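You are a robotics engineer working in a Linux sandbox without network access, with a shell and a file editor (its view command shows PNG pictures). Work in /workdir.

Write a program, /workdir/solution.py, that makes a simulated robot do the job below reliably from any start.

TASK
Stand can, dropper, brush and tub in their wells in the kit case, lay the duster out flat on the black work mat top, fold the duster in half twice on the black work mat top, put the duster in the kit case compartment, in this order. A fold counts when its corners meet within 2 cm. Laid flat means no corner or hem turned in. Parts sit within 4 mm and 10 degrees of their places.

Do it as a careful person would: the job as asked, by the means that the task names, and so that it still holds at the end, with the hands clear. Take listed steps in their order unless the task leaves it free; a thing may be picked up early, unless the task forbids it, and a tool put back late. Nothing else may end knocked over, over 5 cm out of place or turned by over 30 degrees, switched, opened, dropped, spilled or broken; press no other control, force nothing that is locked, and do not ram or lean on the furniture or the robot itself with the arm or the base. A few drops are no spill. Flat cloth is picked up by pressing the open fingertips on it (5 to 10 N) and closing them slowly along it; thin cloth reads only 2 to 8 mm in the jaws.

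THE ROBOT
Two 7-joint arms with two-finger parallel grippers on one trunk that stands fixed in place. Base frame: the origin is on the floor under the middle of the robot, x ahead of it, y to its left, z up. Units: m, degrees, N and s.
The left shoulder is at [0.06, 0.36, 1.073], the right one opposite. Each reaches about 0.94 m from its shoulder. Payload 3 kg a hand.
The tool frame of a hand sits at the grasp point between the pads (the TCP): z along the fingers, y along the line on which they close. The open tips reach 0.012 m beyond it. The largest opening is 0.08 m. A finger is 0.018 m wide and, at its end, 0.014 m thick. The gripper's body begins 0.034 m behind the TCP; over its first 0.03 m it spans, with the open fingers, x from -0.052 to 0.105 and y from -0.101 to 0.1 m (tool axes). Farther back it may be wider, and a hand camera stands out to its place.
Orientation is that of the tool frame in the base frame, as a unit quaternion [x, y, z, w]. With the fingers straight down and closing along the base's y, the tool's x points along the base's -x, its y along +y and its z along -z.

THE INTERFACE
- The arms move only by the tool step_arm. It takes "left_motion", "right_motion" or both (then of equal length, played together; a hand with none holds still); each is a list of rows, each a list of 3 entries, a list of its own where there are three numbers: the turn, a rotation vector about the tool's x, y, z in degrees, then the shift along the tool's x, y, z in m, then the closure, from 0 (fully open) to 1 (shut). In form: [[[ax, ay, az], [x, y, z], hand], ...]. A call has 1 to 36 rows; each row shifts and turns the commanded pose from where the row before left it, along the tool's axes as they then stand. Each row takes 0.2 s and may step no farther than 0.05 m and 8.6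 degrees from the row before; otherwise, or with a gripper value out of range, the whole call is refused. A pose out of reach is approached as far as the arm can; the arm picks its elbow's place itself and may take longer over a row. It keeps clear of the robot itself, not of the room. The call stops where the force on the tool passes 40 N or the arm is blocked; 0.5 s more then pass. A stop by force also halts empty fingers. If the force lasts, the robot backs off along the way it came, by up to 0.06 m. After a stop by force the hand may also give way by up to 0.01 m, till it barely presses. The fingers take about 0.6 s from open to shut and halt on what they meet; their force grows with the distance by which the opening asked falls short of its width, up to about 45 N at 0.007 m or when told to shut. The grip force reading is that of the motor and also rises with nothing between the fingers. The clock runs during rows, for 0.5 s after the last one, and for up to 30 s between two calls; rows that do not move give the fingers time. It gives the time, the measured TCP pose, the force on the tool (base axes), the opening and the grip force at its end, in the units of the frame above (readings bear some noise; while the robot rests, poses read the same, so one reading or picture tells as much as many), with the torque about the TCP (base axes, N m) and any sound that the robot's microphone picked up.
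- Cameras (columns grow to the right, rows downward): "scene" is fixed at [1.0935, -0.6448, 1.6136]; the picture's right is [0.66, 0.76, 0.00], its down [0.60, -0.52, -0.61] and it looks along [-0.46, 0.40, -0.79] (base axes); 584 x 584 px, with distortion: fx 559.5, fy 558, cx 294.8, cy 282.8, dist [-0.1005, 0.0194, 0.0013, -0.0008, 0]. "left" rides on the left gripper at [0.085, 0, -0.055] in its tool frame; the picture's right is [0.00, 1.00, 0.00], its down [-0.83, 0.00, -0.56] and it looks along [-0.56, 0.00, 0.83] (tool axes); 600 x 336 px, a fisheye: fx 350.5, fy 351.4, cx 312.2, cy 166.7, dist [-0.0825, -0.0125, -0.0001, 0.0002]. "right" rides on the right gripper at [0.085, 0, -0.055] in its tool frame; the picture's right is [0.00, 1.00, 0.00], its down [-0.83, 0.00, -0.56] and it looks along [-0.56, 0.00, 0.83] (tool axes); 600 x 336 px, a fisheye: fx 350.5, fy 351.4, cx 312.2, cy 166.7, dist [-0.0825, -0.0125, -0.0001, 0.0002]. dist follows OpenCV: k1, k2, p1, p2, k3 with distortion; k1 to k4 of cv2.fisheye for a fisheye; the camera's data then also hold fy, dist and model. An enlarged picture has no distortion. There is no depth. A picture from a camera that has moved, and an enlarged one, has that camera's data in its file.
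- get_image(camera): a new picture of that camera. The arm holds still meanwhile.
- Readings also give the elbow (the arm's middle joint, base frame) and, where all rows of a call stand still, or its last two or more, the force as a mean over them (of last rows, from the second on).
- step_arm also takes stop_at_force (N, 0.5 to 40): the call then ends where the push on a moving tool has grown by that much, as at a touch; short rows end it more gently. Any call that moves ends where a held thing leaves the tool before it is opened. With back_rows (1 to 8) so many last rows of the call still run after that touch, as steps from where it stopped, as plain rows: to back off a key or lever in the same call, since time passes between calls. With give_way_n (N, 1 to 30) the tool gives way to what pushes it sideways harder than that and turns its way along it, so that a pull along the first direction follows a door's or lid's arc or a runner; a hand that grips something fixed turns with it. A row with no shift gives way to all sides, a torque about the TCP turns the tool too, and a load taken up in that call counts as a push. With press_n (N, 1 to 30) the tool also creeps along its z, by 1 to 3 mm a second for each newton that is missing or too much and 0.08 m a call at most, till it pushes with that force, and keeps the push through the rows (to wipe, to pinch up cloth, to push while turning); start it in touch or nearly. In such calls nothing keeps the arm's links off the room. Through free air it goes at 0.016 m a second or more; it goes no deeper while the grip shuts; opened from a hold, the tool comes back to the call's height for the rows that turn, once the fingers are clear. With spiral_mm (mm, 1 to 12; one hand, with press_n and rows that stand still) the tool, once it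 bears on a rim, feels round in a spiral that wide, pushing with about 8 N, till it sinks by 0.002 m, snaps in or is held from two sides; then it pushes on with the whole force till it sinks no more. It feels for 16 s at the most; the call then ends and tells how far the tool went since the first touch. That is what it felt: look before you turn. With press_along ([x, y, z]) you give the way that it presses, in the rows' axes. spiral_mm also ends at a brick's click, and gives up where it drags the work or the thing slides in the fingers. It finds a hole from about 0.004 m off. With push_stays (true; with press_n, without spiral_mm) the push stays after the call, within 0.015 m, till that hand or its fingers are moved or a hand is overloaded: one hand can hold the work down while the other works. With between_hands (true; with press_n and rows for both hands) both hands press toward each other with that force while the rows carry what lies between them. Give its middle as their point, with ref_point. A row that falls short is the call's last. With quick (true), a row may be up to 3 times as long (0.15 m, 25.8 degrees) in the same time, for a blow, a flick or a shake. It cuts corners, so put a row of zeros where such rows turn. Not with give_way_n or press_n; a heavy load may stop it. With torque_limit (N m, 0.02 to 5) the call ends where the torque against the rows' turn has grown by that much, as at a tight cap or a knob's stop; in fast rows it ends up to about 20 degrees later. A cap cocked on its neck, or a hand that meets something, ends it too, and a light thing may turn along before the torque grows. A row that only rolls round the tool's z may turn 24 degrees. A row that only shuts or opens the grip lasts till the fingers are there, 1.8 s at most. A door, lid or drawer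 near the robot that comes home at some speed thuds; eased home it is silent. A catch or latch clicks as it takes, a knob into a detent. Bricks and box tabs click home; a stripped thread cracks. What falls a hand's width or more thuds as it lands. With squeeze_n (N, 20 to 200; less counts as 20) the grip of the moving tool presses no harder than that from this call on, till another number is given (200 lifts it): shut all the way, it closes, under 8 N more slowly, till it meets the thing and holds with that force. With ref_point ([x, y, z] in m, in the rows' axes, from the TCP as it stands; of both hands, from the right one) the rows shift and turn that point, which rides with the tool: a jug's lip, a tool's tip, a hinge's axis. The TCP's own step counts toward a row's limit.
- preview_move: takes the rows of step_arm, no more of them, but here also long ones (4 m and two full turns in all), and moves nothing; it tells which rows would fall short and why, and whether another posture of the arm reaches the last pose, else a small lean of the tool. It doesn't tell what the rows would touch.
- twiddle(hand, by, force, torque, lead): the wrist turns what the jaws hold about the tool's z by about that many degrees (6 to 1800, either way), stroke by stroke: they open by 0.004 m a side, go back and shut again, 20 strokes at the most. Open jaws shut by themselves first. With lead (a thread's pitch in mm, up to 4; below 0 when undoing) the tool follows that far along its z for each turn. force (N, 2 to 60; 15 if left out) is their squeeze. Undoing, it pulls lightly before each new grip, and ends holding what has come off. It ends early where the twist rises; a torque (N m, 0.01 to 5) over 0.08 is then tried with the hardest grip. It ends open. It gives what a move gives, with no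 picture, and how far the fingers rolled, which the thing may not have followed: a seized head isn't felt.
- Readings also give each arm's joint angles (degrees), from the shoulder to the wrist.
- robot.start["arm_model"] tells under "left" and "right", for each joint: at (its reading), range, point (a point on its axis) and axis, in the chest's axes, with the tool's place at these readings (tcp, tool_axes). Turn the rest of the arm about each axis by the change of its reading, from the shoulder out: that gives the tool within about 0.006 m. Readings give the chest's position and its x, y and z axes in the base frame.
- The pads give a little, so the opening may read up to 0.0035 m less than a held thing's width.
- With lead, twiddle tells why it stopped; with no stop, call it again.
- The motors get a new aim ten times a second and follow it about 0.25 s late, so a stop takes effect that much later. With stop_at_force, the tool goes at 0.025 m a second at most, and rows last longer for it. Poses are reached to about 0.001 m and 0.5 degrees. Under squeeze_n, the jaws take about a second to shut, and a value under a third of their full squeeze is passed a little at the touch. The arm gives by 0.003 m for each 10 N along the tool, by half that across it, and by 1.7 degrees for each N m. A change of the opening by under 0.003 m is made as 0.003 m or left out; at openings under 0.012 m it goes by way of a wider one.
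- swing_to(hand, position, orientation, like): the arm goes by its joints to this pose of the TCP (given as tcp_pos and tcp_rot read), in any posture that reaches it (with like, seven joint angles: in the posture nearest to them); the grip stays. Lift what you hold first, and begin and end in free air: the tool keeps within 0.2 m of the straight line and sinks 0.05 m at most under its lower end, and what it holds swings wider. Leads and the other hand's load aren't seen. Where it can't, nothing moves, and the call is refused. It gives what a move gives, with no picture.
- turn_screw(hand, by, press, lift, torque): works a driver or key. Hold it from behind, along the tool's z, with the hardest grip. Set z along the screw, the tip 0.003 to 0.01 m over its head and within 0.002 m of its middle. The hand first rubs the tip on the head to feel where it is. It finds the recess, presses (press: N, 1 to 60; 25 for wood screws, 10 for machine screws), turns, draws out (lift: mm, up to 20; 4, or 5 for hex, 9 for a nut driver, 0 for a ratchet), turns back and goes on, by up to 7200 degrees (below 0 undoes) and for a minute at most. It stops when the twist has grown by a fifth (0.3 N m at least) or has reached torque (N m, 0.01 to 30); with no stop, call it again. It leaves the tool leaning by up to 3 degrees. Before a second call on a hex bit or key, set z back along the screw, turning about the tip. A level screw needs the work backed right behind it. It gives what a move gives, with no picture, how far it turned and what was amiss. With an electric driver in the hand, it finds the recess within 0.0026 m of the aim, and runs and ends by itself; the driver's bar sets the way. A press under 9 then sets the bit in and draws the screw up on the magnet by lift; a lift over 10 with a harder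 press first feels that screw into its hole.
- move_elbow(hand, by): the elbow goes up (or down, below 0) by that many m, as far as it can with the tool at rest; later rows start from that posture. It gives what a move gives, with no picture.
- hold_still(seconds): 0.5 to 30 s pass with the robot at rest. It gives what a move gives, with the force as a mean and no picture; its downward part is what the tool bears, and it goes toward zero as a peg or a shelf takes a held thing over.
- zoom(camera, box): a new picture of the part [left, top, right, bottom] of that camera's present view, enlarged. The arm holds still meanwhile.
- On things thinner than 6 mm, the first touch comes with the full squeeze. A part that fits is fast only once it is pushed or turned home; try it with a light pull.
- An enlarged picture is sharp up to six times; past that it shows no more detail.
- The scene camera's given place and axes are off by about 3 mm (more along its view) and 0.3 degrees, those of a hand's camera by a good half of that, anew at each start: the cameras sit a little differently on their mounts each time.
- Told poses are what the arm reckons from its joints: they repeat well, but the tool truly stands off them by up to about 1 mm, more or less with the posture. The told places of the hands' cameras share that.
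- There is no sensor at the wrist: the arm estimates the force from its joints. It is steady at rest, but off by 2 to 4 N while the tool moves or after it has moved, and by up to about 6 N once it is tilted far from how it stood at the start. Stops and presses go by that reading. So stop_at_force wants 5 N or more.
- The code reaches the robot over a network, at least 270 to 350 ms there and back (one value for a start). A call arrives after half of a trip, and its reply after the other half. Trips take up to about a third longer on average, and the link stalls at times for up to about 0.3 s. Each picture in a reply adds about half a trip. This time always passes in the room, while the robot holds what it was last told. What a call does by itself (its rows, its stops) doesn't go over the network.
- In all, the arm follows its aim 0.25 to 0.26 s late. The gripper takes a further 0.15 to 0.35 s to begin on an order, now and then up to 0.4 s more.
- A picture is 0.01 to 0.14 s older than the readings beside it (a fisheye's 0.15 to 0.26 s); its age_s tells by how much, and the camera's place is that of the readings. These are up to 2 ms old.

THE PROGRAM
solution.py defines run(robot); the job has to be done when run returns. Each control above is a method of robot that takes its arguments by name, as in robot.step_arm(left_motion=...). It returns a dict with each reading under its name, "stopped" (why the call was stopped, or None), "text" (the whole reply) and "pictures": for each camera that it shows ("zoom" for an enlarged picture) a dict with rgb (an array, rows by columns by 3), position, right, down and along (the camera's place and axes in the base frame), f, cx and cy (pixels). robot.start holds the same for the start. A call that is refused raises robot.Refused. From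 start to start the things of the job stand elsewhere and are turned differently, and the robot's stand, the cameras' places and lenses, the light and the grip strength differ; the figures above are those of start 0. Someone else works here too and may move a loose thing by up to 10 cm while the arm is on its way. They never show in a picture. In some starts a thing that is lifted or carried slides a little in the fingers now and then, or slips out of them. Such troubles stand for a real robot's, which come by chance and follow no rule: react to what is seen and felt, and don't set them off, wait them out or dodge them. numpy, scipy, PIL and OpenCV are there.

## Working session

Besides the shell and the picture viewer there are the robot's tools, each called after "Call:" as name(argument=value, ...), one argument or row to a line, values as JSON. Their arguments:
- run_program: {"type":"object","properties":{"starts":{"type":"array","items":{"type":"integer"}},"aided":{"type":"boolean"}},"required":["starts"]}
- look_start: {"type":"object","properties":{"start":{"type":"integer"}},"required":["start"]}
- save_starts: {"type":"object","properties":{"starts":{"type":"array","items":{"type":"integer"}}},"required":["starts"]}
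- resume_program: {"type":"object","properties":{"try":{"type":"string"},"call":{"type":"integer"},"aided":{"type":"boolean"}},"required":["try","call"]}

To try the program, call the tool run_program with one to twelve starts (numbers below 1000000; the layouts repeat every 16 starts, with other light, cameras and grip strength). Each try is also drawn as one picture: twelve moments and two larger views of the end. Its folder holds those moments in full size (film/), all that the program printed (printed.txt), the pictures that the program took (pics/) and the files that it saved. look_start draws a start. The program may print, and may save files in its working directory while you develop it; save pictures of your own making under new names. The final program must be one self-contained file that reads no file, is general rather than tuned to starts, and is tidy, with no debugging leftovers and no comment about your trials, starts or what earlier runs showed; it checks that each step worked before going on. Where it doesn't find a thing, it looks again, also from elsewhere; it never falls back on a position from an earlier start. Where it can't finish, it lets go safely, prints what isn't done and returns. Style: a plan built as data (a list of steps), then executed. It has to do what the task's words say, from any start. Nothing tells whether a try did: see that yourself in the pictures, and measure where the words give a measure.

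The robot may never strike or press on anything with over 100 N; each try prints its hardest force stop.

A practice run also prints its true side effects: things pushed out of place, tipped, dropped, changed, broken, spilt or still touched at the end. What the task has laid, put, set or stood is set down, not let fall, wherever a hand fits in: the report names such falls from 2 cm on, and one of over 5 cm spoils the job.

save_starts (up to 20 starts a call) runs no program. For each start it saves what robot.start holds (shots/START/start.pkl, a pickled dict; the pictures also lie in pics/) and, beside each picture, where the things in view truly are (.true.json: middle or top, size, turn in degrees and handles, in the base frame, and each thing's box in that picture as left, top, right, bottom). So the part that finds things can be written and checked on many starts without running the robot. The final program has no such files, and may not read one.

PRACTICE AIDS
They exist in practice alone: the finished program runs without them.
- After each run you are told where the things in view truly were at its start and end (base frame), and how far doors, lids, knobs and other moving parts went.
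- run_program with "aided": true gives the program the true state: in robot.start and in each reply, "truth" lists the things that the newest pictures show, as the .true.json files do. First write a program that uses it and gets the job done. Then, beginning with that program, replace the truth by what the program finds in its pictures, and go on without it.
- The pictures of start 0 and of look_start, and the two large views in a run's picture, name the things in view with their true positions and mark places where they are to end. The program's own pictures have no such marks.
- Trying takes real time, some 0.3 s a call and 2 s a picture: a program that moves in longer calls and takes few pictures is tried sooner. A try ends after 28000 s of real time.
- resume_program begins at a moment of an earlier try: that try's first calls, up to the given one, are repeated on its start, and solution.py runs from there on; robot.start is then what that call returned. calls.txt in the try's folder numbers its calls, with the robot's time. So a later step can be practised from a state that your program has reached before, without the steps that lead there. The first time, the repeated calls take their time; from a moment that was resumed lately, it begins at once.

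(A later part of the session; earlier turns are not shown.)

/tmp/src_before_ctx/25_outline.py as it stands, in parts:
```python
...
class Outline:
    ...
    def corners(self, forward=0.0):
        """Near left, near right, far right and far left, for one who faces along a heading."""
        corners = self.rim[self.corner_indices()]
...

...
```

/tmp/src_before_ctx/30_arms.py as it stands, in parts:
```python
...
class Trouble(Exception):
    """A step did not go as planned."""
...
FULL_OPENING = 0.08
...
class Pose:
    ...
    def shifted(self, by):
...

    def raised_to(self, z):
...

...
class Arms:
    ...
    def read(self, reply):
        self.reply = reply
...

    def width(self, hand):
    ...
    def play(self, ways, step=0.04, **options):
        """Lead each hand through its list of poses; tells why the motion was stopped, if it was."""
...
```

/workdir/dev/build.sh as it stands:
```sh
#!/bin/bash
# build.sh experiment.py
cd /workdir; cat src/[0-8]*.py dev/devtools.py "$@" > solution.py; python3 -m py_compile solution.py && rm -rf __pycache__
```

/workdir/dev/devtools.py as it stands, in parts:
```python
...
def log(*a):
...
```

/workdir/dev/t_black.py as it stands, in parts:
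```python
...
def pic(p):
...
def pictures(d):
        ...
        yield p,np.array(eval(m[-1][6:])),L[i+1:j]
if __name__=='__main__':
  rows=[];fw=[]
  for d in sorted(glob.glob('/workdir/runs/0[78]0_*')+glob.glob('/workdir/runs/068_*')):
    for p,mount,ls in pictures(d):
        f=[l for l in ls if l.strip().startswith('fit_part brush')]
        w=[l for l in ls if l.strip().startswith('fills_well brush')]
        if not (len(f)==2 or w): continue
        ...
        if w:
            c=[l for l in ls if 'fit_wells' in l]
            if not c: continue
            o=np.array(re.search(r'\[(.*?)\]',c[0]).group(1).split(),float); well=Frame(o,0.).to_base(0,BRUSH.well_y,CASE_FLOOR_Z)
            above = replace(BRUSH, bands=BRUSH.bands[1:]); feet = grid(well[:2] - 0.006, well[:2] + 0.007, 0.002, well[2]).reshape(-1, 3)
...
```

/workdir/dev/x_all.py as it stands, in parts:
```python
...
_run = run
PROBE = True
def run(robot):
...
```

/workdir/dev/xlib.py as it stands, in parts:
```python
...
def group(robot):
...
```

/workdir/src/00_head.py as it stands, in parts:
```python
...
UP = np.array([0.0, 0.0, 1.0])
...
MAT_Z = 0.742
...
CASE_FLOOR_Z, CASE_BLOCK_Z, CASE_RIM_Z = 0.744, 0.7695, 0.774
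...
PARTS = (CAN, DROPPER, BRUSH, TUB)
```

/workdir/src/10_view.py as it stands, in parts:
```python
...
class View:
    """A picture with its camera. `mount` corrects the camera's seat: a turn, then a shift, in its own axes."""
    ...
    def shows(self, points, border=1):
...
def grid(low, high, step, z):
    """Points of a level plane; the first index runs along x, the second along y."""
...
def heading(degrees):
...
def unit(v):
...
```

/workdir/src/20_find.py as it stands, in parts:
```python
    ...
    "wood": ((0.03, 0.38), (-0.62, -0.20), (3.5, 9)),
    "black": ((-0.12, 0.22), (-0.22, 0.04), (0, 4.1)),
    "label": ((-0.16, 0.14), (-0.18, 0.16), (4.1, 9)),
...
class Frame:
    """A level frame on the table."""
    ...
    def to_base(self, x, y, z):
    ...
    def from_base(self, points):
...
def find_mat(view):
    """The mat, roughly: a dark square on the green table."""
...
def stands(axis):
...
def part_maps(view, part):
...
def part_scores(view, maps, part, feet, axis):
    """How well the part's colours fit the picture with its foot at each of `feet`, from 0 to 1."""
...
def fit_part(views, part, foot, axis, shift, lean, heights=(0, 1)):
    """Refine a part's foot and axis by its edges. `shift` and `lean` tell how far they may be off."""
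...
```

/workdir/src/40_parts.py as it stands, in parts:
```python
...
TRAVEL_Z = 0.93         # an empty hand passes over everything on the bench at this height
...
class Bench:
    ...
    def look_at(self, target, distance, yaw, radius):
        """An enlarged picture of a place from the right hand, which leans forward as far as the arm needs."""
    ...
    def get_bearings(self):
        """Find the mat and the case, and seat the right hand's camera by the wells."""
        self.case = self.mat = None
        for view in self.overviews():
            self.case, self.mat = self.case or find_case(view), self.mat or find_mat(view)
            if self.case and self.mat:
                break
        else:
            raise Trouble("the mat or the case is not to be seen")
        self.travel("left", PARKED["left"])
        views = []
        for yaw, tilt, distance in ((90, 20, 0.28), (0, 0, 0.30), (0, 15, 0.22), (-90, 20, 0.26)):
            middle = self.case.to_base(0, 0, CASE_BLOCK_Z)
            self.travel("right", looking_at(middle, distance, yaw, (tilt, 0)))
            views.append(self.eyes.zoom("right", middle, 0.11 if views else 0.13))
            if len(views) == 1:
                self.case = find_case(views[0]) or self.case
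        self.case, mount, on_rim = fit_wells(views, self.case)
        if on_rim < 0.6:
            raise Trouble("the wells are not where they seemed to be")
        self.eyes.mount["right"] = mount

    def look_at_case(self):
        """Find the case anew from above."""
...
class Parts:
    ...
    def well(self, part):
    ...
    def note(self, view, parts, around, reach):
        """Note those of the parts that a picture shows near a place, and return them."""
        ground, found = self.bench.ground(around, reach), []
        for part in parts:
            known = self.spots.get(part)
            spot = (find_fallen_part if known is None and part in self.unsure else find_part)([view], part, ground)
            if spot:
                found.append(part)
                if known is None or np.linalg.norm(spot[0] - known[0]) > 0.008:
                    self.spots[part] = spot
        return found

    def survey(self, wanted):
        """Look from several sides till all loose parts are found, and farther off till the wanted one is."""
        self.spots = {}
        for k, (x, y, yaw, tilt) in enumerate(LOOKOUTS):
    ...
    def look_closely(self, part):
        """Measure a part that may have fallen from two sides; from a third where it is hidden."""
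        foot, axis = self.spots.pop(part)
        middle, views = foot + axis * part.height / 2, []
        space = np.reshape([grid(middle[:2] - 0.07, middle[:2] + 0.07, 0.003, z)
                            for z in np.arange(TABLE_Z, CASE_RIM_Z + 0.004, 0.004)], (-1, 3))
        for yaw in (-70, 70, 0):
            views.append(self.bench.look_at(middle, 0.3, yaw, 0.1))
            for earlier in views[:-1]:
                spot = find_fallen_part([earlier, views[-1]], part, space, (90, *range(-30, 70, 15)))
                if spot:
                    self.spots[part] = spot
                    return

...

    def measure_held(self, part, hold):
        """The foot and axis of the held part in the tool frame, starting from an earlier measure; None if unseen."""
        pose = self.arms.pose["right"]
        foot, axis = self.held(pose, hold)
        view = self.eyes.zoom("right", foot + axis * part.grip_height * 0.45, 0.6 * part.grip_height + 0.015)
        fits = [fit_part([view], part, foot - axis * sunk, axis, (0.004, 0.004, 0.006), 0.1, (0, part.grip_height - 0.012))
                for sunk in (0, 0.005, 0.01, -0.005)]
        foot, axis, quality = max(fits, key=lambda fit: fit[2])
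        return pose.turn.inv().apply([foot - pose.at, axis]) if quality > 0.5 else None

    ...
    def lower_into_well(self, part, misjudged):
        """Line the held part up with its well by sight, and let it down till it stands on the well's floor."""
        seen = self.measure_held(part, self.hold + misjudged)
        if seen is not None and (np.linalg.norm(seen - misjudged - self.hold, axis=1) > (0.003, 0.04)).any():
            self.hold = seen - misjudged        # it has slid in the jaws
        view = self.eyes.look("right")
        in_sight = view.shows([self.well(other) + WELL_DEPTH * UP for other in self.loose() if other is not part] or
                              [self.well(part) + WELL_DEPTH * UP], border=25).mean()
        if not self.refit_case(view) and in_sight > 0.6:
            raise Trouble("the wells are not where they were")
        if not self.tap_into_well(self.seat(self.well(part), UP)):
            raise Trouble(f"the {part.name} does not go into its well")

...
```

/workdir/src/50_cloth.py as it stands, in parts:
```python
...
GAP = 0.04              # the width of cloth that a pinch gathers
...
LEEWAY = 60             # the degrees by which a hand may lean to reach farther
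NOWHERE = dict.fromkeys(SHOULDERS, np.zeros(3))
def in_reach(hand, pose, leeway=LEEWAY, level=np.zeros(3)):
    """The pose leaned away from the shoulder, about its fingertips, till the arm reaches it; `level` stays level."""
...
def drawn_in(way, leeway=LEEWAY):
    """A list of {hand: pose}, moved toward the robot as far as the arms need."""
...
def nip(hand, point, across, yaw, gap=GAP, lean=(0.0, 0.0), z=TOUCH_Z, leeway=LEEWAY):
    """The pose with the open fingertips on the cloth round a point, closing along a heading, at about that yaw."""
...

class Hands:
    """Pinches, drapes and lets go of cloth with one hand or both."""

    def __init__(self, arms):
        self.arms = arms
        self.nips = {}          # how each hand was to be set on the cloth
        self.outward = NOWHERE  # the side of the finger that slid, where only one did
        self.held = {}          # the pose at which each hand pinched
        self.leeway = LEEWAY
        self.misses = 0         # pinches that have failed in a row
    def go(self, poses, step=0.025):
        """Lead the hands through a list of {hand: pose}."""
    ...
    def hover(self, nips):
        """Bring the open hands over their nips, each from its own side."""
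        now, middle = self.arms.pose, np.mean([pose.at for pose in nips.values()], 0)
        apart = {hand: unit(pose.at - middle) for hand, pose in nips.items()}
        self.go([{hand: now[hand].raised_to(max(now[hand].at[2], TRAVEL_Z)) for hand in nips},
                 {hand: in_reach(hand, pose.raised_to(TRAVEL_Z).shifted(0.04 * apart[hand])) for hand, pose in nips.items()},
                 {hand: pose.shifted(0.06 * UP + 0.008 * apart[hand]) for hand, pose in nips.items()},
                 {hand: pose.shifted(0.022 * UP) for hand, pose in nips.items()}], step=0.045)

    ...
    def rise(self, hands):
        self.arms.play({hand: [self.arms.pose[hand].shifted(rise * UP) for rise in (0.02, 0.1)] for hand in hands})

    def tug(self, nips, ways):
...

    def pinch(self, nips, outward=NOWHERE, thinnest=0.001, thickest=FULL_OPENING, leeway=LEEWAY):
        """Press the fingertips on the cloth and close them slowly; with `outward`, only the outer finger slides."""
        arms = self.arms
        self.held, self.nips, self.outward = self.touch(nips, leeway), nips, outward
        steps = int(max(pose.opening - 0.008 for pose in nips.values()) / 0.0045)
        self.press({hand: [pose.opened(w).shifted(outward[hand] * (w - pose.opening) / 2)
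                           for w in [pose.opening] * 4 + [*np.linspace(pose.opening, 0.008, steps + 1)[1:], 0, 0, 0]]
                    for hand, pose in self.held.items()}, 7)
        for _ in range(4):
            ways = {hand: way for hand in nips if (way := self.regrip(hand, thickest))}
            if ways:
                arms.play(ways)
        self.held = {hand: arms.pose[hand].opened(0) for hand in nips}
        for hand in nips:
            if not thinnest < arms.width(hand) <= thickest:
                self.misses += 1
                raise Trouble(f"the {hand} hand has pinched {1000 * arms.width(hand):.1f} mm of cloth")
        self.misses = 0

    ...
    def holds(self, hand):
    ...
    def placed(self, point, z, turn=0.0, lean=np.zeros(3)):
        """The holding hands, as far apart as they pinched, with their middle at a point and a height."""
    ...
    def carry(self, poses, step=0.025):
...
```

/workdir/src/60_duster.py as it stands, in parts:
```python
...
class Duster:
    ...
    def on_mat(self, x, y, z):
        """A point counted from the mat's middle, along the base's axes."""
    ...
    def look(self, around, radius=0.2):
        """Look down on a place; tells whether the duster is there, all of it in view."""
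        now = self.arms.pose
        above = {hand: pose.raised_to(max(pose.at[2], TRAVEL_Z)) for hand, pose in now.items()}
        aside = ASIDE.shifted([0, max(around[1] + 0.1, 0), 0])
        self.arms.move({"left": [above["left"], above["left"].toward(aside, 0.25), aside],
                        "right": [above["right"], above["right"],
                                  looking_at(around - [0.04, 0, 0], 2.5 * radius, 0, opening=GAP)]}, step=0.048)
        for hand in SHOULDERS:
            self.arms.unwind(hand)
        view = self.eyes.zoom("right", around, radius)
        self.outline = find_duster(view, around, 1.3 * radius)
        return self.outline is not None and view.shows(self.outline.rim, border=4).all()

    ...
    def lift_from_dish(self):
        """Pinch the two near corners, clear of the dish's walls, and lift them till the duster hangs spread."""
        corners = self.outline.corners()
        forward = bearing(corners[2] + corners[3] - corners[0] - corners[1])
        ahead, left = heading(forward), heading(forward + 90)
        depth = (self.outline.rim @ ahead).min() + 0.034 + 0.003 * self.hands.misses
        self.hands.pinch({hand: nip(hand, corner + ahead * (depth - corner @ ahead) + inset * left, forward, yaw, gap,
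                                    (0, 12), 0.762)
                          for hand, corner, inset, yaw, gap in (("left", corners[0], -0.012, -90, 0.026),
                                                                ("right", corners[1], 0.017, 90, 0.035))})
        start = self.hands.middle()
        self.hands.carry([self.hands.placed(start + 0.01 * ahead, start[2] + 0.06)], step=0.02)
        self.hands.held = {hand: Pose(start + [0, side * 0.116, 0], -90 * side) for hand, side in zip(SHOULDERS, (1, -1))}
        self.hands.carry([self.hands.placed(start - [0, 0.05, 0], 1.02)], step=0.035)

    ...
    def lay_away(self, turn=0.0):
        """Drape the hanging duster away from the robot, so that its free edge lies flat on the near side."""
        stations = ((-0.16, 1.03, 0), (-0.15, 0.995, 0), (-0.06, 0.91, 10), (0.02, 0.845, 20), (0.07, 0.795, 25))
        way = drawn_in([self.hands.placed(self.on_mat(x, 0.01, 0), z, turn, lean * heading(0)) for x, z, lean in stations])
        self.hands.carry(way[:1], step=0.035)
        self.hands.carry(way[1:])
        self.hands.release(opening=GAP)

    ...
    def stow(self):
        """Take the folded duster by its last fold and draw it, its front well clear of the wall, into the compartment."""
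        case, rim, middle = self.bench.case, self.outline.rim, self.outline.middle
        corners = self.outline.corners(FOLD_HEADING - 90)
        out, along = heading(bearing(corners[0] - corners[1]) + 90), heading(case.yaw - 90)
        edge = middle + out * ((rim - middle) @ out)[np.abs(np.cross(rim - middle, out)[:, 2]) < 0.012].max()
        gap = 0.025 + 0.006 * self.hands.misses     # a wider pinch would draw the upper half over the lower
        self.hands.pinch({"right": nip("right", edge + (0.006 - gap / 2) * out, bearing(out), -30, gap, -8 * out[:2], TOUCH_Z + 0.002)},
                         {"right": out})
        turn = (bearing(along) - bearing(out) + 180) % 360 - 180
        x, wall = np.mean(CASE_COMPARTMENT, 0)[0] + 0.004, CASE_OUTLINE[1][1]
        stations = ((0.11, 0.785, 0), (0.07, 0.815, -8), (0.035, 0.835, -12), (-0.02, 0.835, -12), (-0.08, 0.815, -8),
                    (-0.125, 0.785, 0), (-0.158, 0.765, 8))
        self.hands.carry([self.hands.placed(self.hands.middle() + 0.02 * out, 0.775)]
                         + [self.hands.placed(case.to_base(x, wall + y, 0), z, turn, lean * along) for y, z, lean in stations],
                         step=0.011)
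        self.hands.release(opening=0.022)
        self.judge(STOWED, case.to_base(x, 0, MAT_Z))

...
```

```bash
cd /workdir && sed -i 's/"black": ((-0.12, 0.22), (-0.22, 0.04), (0, 4.1))/"black": ((-0.12, 0.22), (-0.22, 0.04), (0, 4.5))/' src/20_find.py && cat > dev/t_marg.py <<'E'
exec(open('/workdir/dev/t_black.py').read().split("if __name__")[0])
import collections
FW=collections.defaultdict(list); FS=collections.defaultdict(list)
for d in sorted(glob.glob('/workdir/runs/0[78]0_*')+glob.glob('/workdir/runs/068_*')):
    case=None; allp=list(pictures(d)); first={}
    for p,mount,ls in allp:
        for part in PARTS:
            f=[l for l in ls if l.strip().startswith('fit_part '+part.name)]
            if len(f)==2: first.setdefault(part,np.array([re.search(r'\[(.*?)\]',f[1]).group(1).split()],float))
    for k,(p,mount,ls) in enumerate(allp):
        c=[l for l in ls if 'fit_wells' in l]
        if c: case=Frame(np.array(re.search(r'\[(.*?)\]',c[0]).group(1).split(),float),float(c[0].split()[-2]))
        if k in (4,5):
            v=View(pic(p),mount)
            for part,foot in first.items():
                if v.shows(np.r_[foot,foot+part.height*UP],8).all():
                    feet=grid(foot[0,:2]-0.003,foot[0,:2]+0.0031,0.0015,foot[0,2]).reshape(-1,3)
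                    FS[part.name].append((round(part_scores(v,part_maps(v,part),part,feet,UP).max(),2),d[-12:]))
        if any('fills_well' in l for l in ls):
            v=View(pic(p),mount)
            for part in PARTS:
                w=[l for l in ls if l.strip().startswith('fills_well '+part.name)][0]; well=case.to_base(0,part.well_y,CASE_FLOOR_Z)
                above = replace(part, bands=tuple(b for b in part.bands if b[0] > CASE_BLOCK_Z - CASE_FLOOR_Z)); feet = grid(well[:2] - 0.006, well[:2] + 0.007, 0.002, well[2]).reshape(-1, 3)
                FW[part.name,w.endswith('True')].append(part_scores(v,part_maps(v,above),above,feet,UP).max())
for k in sorted(FW): print(k,len(FW[k]),np.percentile(FW[k],[0,5,50,95,100]).round(2))
for k in FS: print(k,len(FS[k]),np.median([a for a,_ in FS[k]]),[(float(a),b) for a,b in sorted(FS[k])[:6]])
E
python3 dev/t_marg.py
cat > /tmp/t2.py <<'E'
exec(open('/workdir/dev/t_black.py').read().split("if __name__")[0])
import time
for d in sorted(glob.glob('/workdir/runs/080_*')):
    out=[]
    for p,mount,ls in pictures(d):
        if any(l.strip().startswith('JUDGE 3') or l.strip().startswith('JUDGE 1') for l in ls) and len(out)<3:
            t=time.time(); m=find_mat(View(pic(p),mount)); out.append(m and (m.origin.round(3).tolist(),m.yaw))
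    print(d[-12:],out,[l for l in open(d+'/log.txt') if 'find_mat' in l][0].strip()[15:], round(time.time()-t,1))
E
python3 /tmp/t2.py
```

```text
('brush', False) 85 [0.03 0.04 0.06 0.96 0.99]
('brush', True) 107 [0.04 0.8  0.97 1.01 1.03]
('can', False) 2 [0.12 0.13 0.15 0.17 0.18]
('can', True) 190 [0.08 0.95 0.97 0.98 0.98]
('dropper', False) 38 [0.06 0.06 0.06 0.06 0.06]
('dropper', True) 154 [0.06 0.66 0.73 0.81 0.87]
('tub', False) 122 [0.27 0.28 0.31 0.34 0.35]
('tub', True) 70 [0.28 0.92 0.99 1.02 1.02]
can 53 0.89 [(0.58, '/068_start14'), (0.58, '/070_start14'), (0.71, '/070_start15'), (0.71, 's/068_start4'), (0.71, 's/070_start4'), (0.73, '080_start100')]
dropper 39 0.86 [(0.71, 's/070_start4'), (0.73, 's/068_start3'), (0.73, 's/068_start4'), (0.74, '/070_start11'), (0.74, 's/068_start4'), (0.74, 's/070_start4')]
brush 45 0.82 [(0.31, 's/068_start6'), (0.32, 's/070_start6'), (0.33, '080_start102'), (0.39, 's/068_start1'), (0.4, 's/070_start1'), (0.42, '/080_start97')]
tub 52 0.9 [(0.2, 's/068_start5'), (0.2, 's/068_start5'), (0.21, '080_start107'), (0.21, '080_start107'), (0.81, '/070_start11'), (0.82, '/070_start14')]
080_start100 [([0.73, -0.146], 0.0), ([0.73, -0.146], 0.0), ([0.73, -0.146], 0.0)] origin=array([ 0.73, -0.15]), yaw=0.0) 0.2
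080_start101 [([0.73, -0.146], 0.0), ([0.73, -0.146], 0.0), ([0.73, -0.146], 0.0)] origin=array([ 0.726, -0.146]), yaw=0.0) 0.2
080_start102 [] origin=array([ 0.722, -0.142]), yaw=0.0) 0.3
080_start103 [([0.73, -0.146], 0.0), ([0.73, -0.146], 0.0), ([0.73, -0.146], 0.0)] origin=array([ 0.734, -0.138]), yaw=0.0) 0.3
080_start105 [([0.726, -0.19], 0.0), ([0.73, -0.19], 0.0), ([0.726, -0.194], 0.0)] origin=array([ 0.73, -0.19]), yaw=0.0) 0.3
080_start106 [([0.73, -0.146], 0.0), ([0.73, -0.146], 0.0), ([0.73, -0.146], 0.0)] origin=array([ 0.734, -0.146]), yaw=0.0) 0.2
080_start107 [([0.73, -0.142], 0.0), ([0.73, -0.146], 0.0), ([0.73, -0.142], 0.0)] origin=array([ 0.738, -0.146]), yaw=0.0) 0.3
080_start108 [([0.73, -0.146], 0.0), ([0.73, -0.142], 0.0), ([0.73, -0.142], 0.0)] origin=array([ 0.734, -0.15 ]), yaw=0.0) 0.3
080_start111 [([0.73, -0.142], 0.0), ([0.73, -0.142], 0.0), ([0.73, -0.146], 0.0)] origin=array([ 0.738, -0.142]), yaw=0.0) 0.3
/080_start96 [([0.73, -0.194], 0.0), ([0.73, -0.194], 0.0), ([0.73, -0.194], 0.0)] origin=array([ 0.726, -0.198]), yaw=0.0) 0.3
/080_start97 [([0.782, -0.146], 0.0), ([0.782, -0.146], 0.0), ([0.782, -0.146], 0.0)] origin=array([ 0.794, -0.146]), yaw=0.0) 0.3
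/080_start99 [([0.73, -0.146], 0.0), ([0.73, -0.146], 0.0), ([0.73, -0.146], 0.0)] origin=array([ 0.738, -0.142]), yaw=0.0) 0.3
```

```bash
cd /workdir && python3 - <<'E'
import re
def sub(f,a,b):
    s=open(f).read(); assert s.count(a)==1,(f,a,s.count(a)); open(f,'w').write(s.replace(a,b))
P='src/40_parts.py'; C='src/50_cloth.py'; D='src/60_duster.py'
sub(P,'''            raise Trouble("the wells are not where they seemed to be")
        self.eyes.mount["right"] = mount
''','''            raise Trouble("the wells are not where they seemed to be")
        self.eyes.mount["right"] = mount
        self.mat = find_mat(self.look_at(self.mat.to_base(0, 0, MAT_Z), 0.52, 0, 0.24)) or self.mat
''')
sub(P,'''    def measure_held(self, part, hold):
        """The foot and axis of the held part in the tool frame, starting from an earlier measure; None if unseen."""''',
'''    def measure_held(self, part, hold, slips=(0,)):
        """The held part's foot and axis in the tool frame, from an earlier measure and likely slips; None if unseen."""''')
sub(P,'''        fits = [fit_part([view], part, foot - axis * sunk, axis, (0.004, 0.004, 0.006), 0.1, (0, part.grip_height - 0.012))
                for sunk in (0, 0.005, 0.01, -0.005)]
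        foot, axis, quality = max(fits, key=lambda fit: fit[2])
''','''        fits = [fit_part([view], part, foot - axis * slip, axis, (0.004, 0.004, 0.006), 0.1, (0, part.grip_height - 0.012))
                for slip in slips]
        foot, axis, quality = max(fits, key=lambda fit: fit[2] + 0.04 * (fit is fits[0]))
''')
sub(P,"self.measure_held(part, self.hold + misjudged)","self.measure_held(part, self.hold + misjudged, (0, 0.005, 0.01, -0.005))")
sub(P,'''        """Measure a part that may have fallen from two sides; from a third where it is hidden."""
        foot, axis = self.spots.pop(part)
''','''        """Measure a part that may have fallen from two sides; from a third where it is hidden."""
        foot, axis = self.spots[part]
''')
sub(P,'''                    self.spots[part] = spot
                    return

    def look_from_grip''','''                    self.spots[part] = spot
                    return
        if not stands(axis):        # a standing part is measured again from before its grip
            del self.spots[part]

    def look_from_grip''')

sub(C,'''class Hands:
''','''def parted(poses, by):
    """Poses of one hand or both, each moved that far away from the other."""
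    middle = np.mean([pose.at for pose in poses.values()], 0)
    return {hand: pose.shifted(by * unit((pose.at - middle) * [1, 1, 0])) for hand, pose in poses.items()}


class Hands:
''')
sub(C,'''        now, middle = self.arms.pose, np.mean([pose.at for pose in nips.values()], 0)
        apart = {hand: unit(pose.at - middle) for hand, pose in nips.items()}
        self.go([{hand: now[hand].raised_to(max(now[hand].at[2], TRAVEL_Z)) for hand in nips},
                 {hand: in_reach(hand, pose.raised_to(TRAVEL_Z).shifted(0.04 * apart[hand])) for hand, pose in nips.items()},
                 {hand: pose.shifted(0.06 * UP + 0.008 * apart[hand]) for hand, pose in nips.items()},
''','''        now = self.arms.pose
        self.go([{hand: now[hand].raised_to(max(now[hand].at[2], TRAVEL_Z)) for hand in nips},
                 {hand: pose.raised_to(TRAVEL_Z) for hand, pose in parted(nips, 0.04).items()},
                 {hand: pose.shifted(0.06 * UP) for hand, pose in parted(nips, 0.008).items()},
''')
sub(C,'''        self.arms.play({hand: [self.arms.pose[hand].shifted(rise * UP) for rise in (0.02, 0.1)] for hand in hands})
''','''        now = {hand: self.arms.pose[hand] for hand in hands}
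        self.arms.play({hand: [parted(now, apart)[hand].shifted(rise * UP) for rise, apart in ((0.02, 0.002), (0.1, 0.025))]
                        for hand in hands})
''')
sub(C,"def pinch(self, nips, outward=NOWHERE, thinnest=0.001, thickest=FULL_OPENING, leeway=LEEWAY):","def pinch(self, nips, outward=NOWHERE, thickest=FULL_OPENING, leeway=LEEWAY):")
sub(C,"            if not thinnest < arms.width(hand) <= thickest:","            if not self.holds(hand) or arms.width(hand) > thickest:")
sub(D,'''        now = self.arms.pose
        above = {hand: pose.raised_to(max(pose.at[2], TRAVEL_Z)) for hand, pose in now.items()}
''','''        above = {hand: in_reach(hand, pose.raised_to(max(pose.at[2], TRAVEL_Z)))
                 for hand, pose in parted(self.arms.pose, 0.025).items()}
''')
sub(D,'''        depth = (self.outline.rim @ ahead).min() + 0.034 + 0.003 * self.hands.misses
        self.hands.pinch({hand: nip(hand, corner + ahead * (depth - corner @ ahead) + inset * left, forward, yaw, gap,
                                    (0, 12), 0.762)
                          for hand, corner, inset, yaw, gap in (("left", corners[0], -0.012, -90, 0.026),
                                                                ("right", corners[1], 0.017, 90, 0.035))})
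''','''        wider = 0.008 * min(self.hands.misses, 3)
        depth = (self.outline.rim @ ahead).min() + 0.034 + wider / 2
        self.hands.pinch({hand: nip(hand, corner + ahead * (depth - corner @ ahead) + inset * left, forward, yaw,
                                    gap + wider, (0, 12), 0.762)
                          for hand, corner, inset, yaw, gap in (("left", corners[0], -0.012, -90, 0.026),
                                                                ("right", corners[1], 0.017, 90, 0.035))})
''')
sub(D,'''        way = drawn_in([self.hands.placed(self.on_mat(x, 0.01, 0), z, turn, lean * heading(0)) for x, z, lean in stations])
''','''        way = drawn_in([self.hands.placed(self.on_mat(x, 0.01, 0), z, turn, lean * heading(0)) for x, z, lean in stations],
                       leeway=10)
''')
sub(D,'''        self.hands.carry([self.hands.placed(self.hands.middle() + 0.02 * out, 0.775)]
                         + [self.hands.placed(case.to_base(x, wall + y, 0), z, turn, lean * along) for y, z, lean in stations],
''','''        reached = case.from_base(edge)[1] - wall
        ahead = [station for station in stations if station[0] < reached] or stations[-1:]
        self.hands.carry([self.hands.placed(self.hands.middle() + 0.02 * out, 0.775)] * (len(ahead) > 4)
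                         + [self.hands.placed(case.to_base(x, wall + y, 0), z, turn, lean * along) for y, z, lean in ahead],
''')
E
grep -n "lay_away" -B1 -A6 runs/080_start97/log.txt | head -5; grep -n "=====\|TROUBLE\|STOP" runs/080_start102/log.txt | sed -n 1,60p | cut -c1-200
```

```text
1:===== find the mat and the case call 0
16:===== stand the can in its well call 9
54:#30 t=55.8 real=73 r8,stop_at_force=7 STOP row 8 (right hand): touch  | r [0.7979,-0.446,0.8374] F[-0.6,-1.9,-2.3] w0.0364 g25.3 J[-16,46,16,98,54,0,-72]
66:===== stand the dropper in its well call 34
92:#49 t=91.6 real=119 r8,stop_at_force=7 STOP row 8 (right hand): touch  | r [0.7993,-0.4917,0.7932] F[0.6,-1.2,-2.8] w0.0198 g25.1 J[-22,58,9,73,28,52,-105]
106:===== stand the brush in its well call 53
138:#72 t=125.6 real=164 r8,stop_at_force=7 STOP row 8 (right hand): touch  | r [0.7986,-0.533,0.823] F[0.8,0.8,-0.6] w0.0266 g24.5 J[-9,56,-6,69,5,55,-56]
154:===== stand the tub in its well call 76
180:#91 t=155.7 real=203 r8,stop_at_force=7 STOP row 8 (right hand): touch  | r [0.7987,-0.5865,0.8095] F[-1.3,0.2,-0.7] w0.0464 g25.4 J[-16,62,-2,61,2,58,-68]
197:===== open the duster out on the mat call 95
204:TROUBLE the right hand has pinched 0.0 mm of cloth
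205:===== recover open the duster out on the mat call 101
214:===== open the duster out on the mat call 107
220:TROUBLE the left hand has pinched 0.0 mm of cloth
221:===== recover open the duster out on the mat call 112
230:===== open the duster out on the mat call 118
236:TROUBLE the left hand has pinched 0.0 mm of cloth
237:===== recover open the duster out on the mat call 123
246:===== open the duster out on the mat call 129
252:TROUBLE the left hand has pinched 0.0 mm of cloth
253:===== recover open the duster out on the mat call 134
262:===== open the duster out on the mat call 140
268:TROUBLE the left hand has pinched 0.0 mm of cloth
269:===== recover open the duster out on the mat call 145
278:===== open the duster out on the mat call 151
284:TROUBLE the left hand has pinched 0.0 mm of cloth
285:===== recover open the duster out on the mat call 156
294:===== open the duster out on the mat call 162
300:TROUBLE the left hand has pinched 0.0 mm of cloth
301:===== recover open the duster out on the mat call 167
310:===== open the duster out on the mat call 173
316:TROUBLE the left hand has pinched 0.0 mm of cloth
317:===== recover open the duster out on the mat call 178
```

```bash
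cd /workdir && python3 - <<'E'
def sub(f,a,b):
    s=open(f).read(); assert s.count(a)==1,(f,a,s.count(a)); open(f,'w').write(s.replace(a,b))
D='src/60_duster.py'
sub(D,'("right", corners[1], 0.017, 90, 0.035)','("right", corners[1], 0.017, 90, GAP)')
sub(D,'''[self.hands.placed(self.hands.middle() + 0.02 * out, 0.775)] * (len(ahead) > 4)''','''[self.hands.placed(self.hands.middle() + 0.02 * out * (reached > 0.06), 0.775)]''')
E
sed -i 's/^PROBE = True/PROBE = False/' dev/x_all.py; bash dev/build.sh dev/x_all.py; timeout 600 python3 dev/mock2.py 1 | tail -5
```

```text
open_out 1
lay_flat 2
fold_once 3
fold_again 4
stow 5
```

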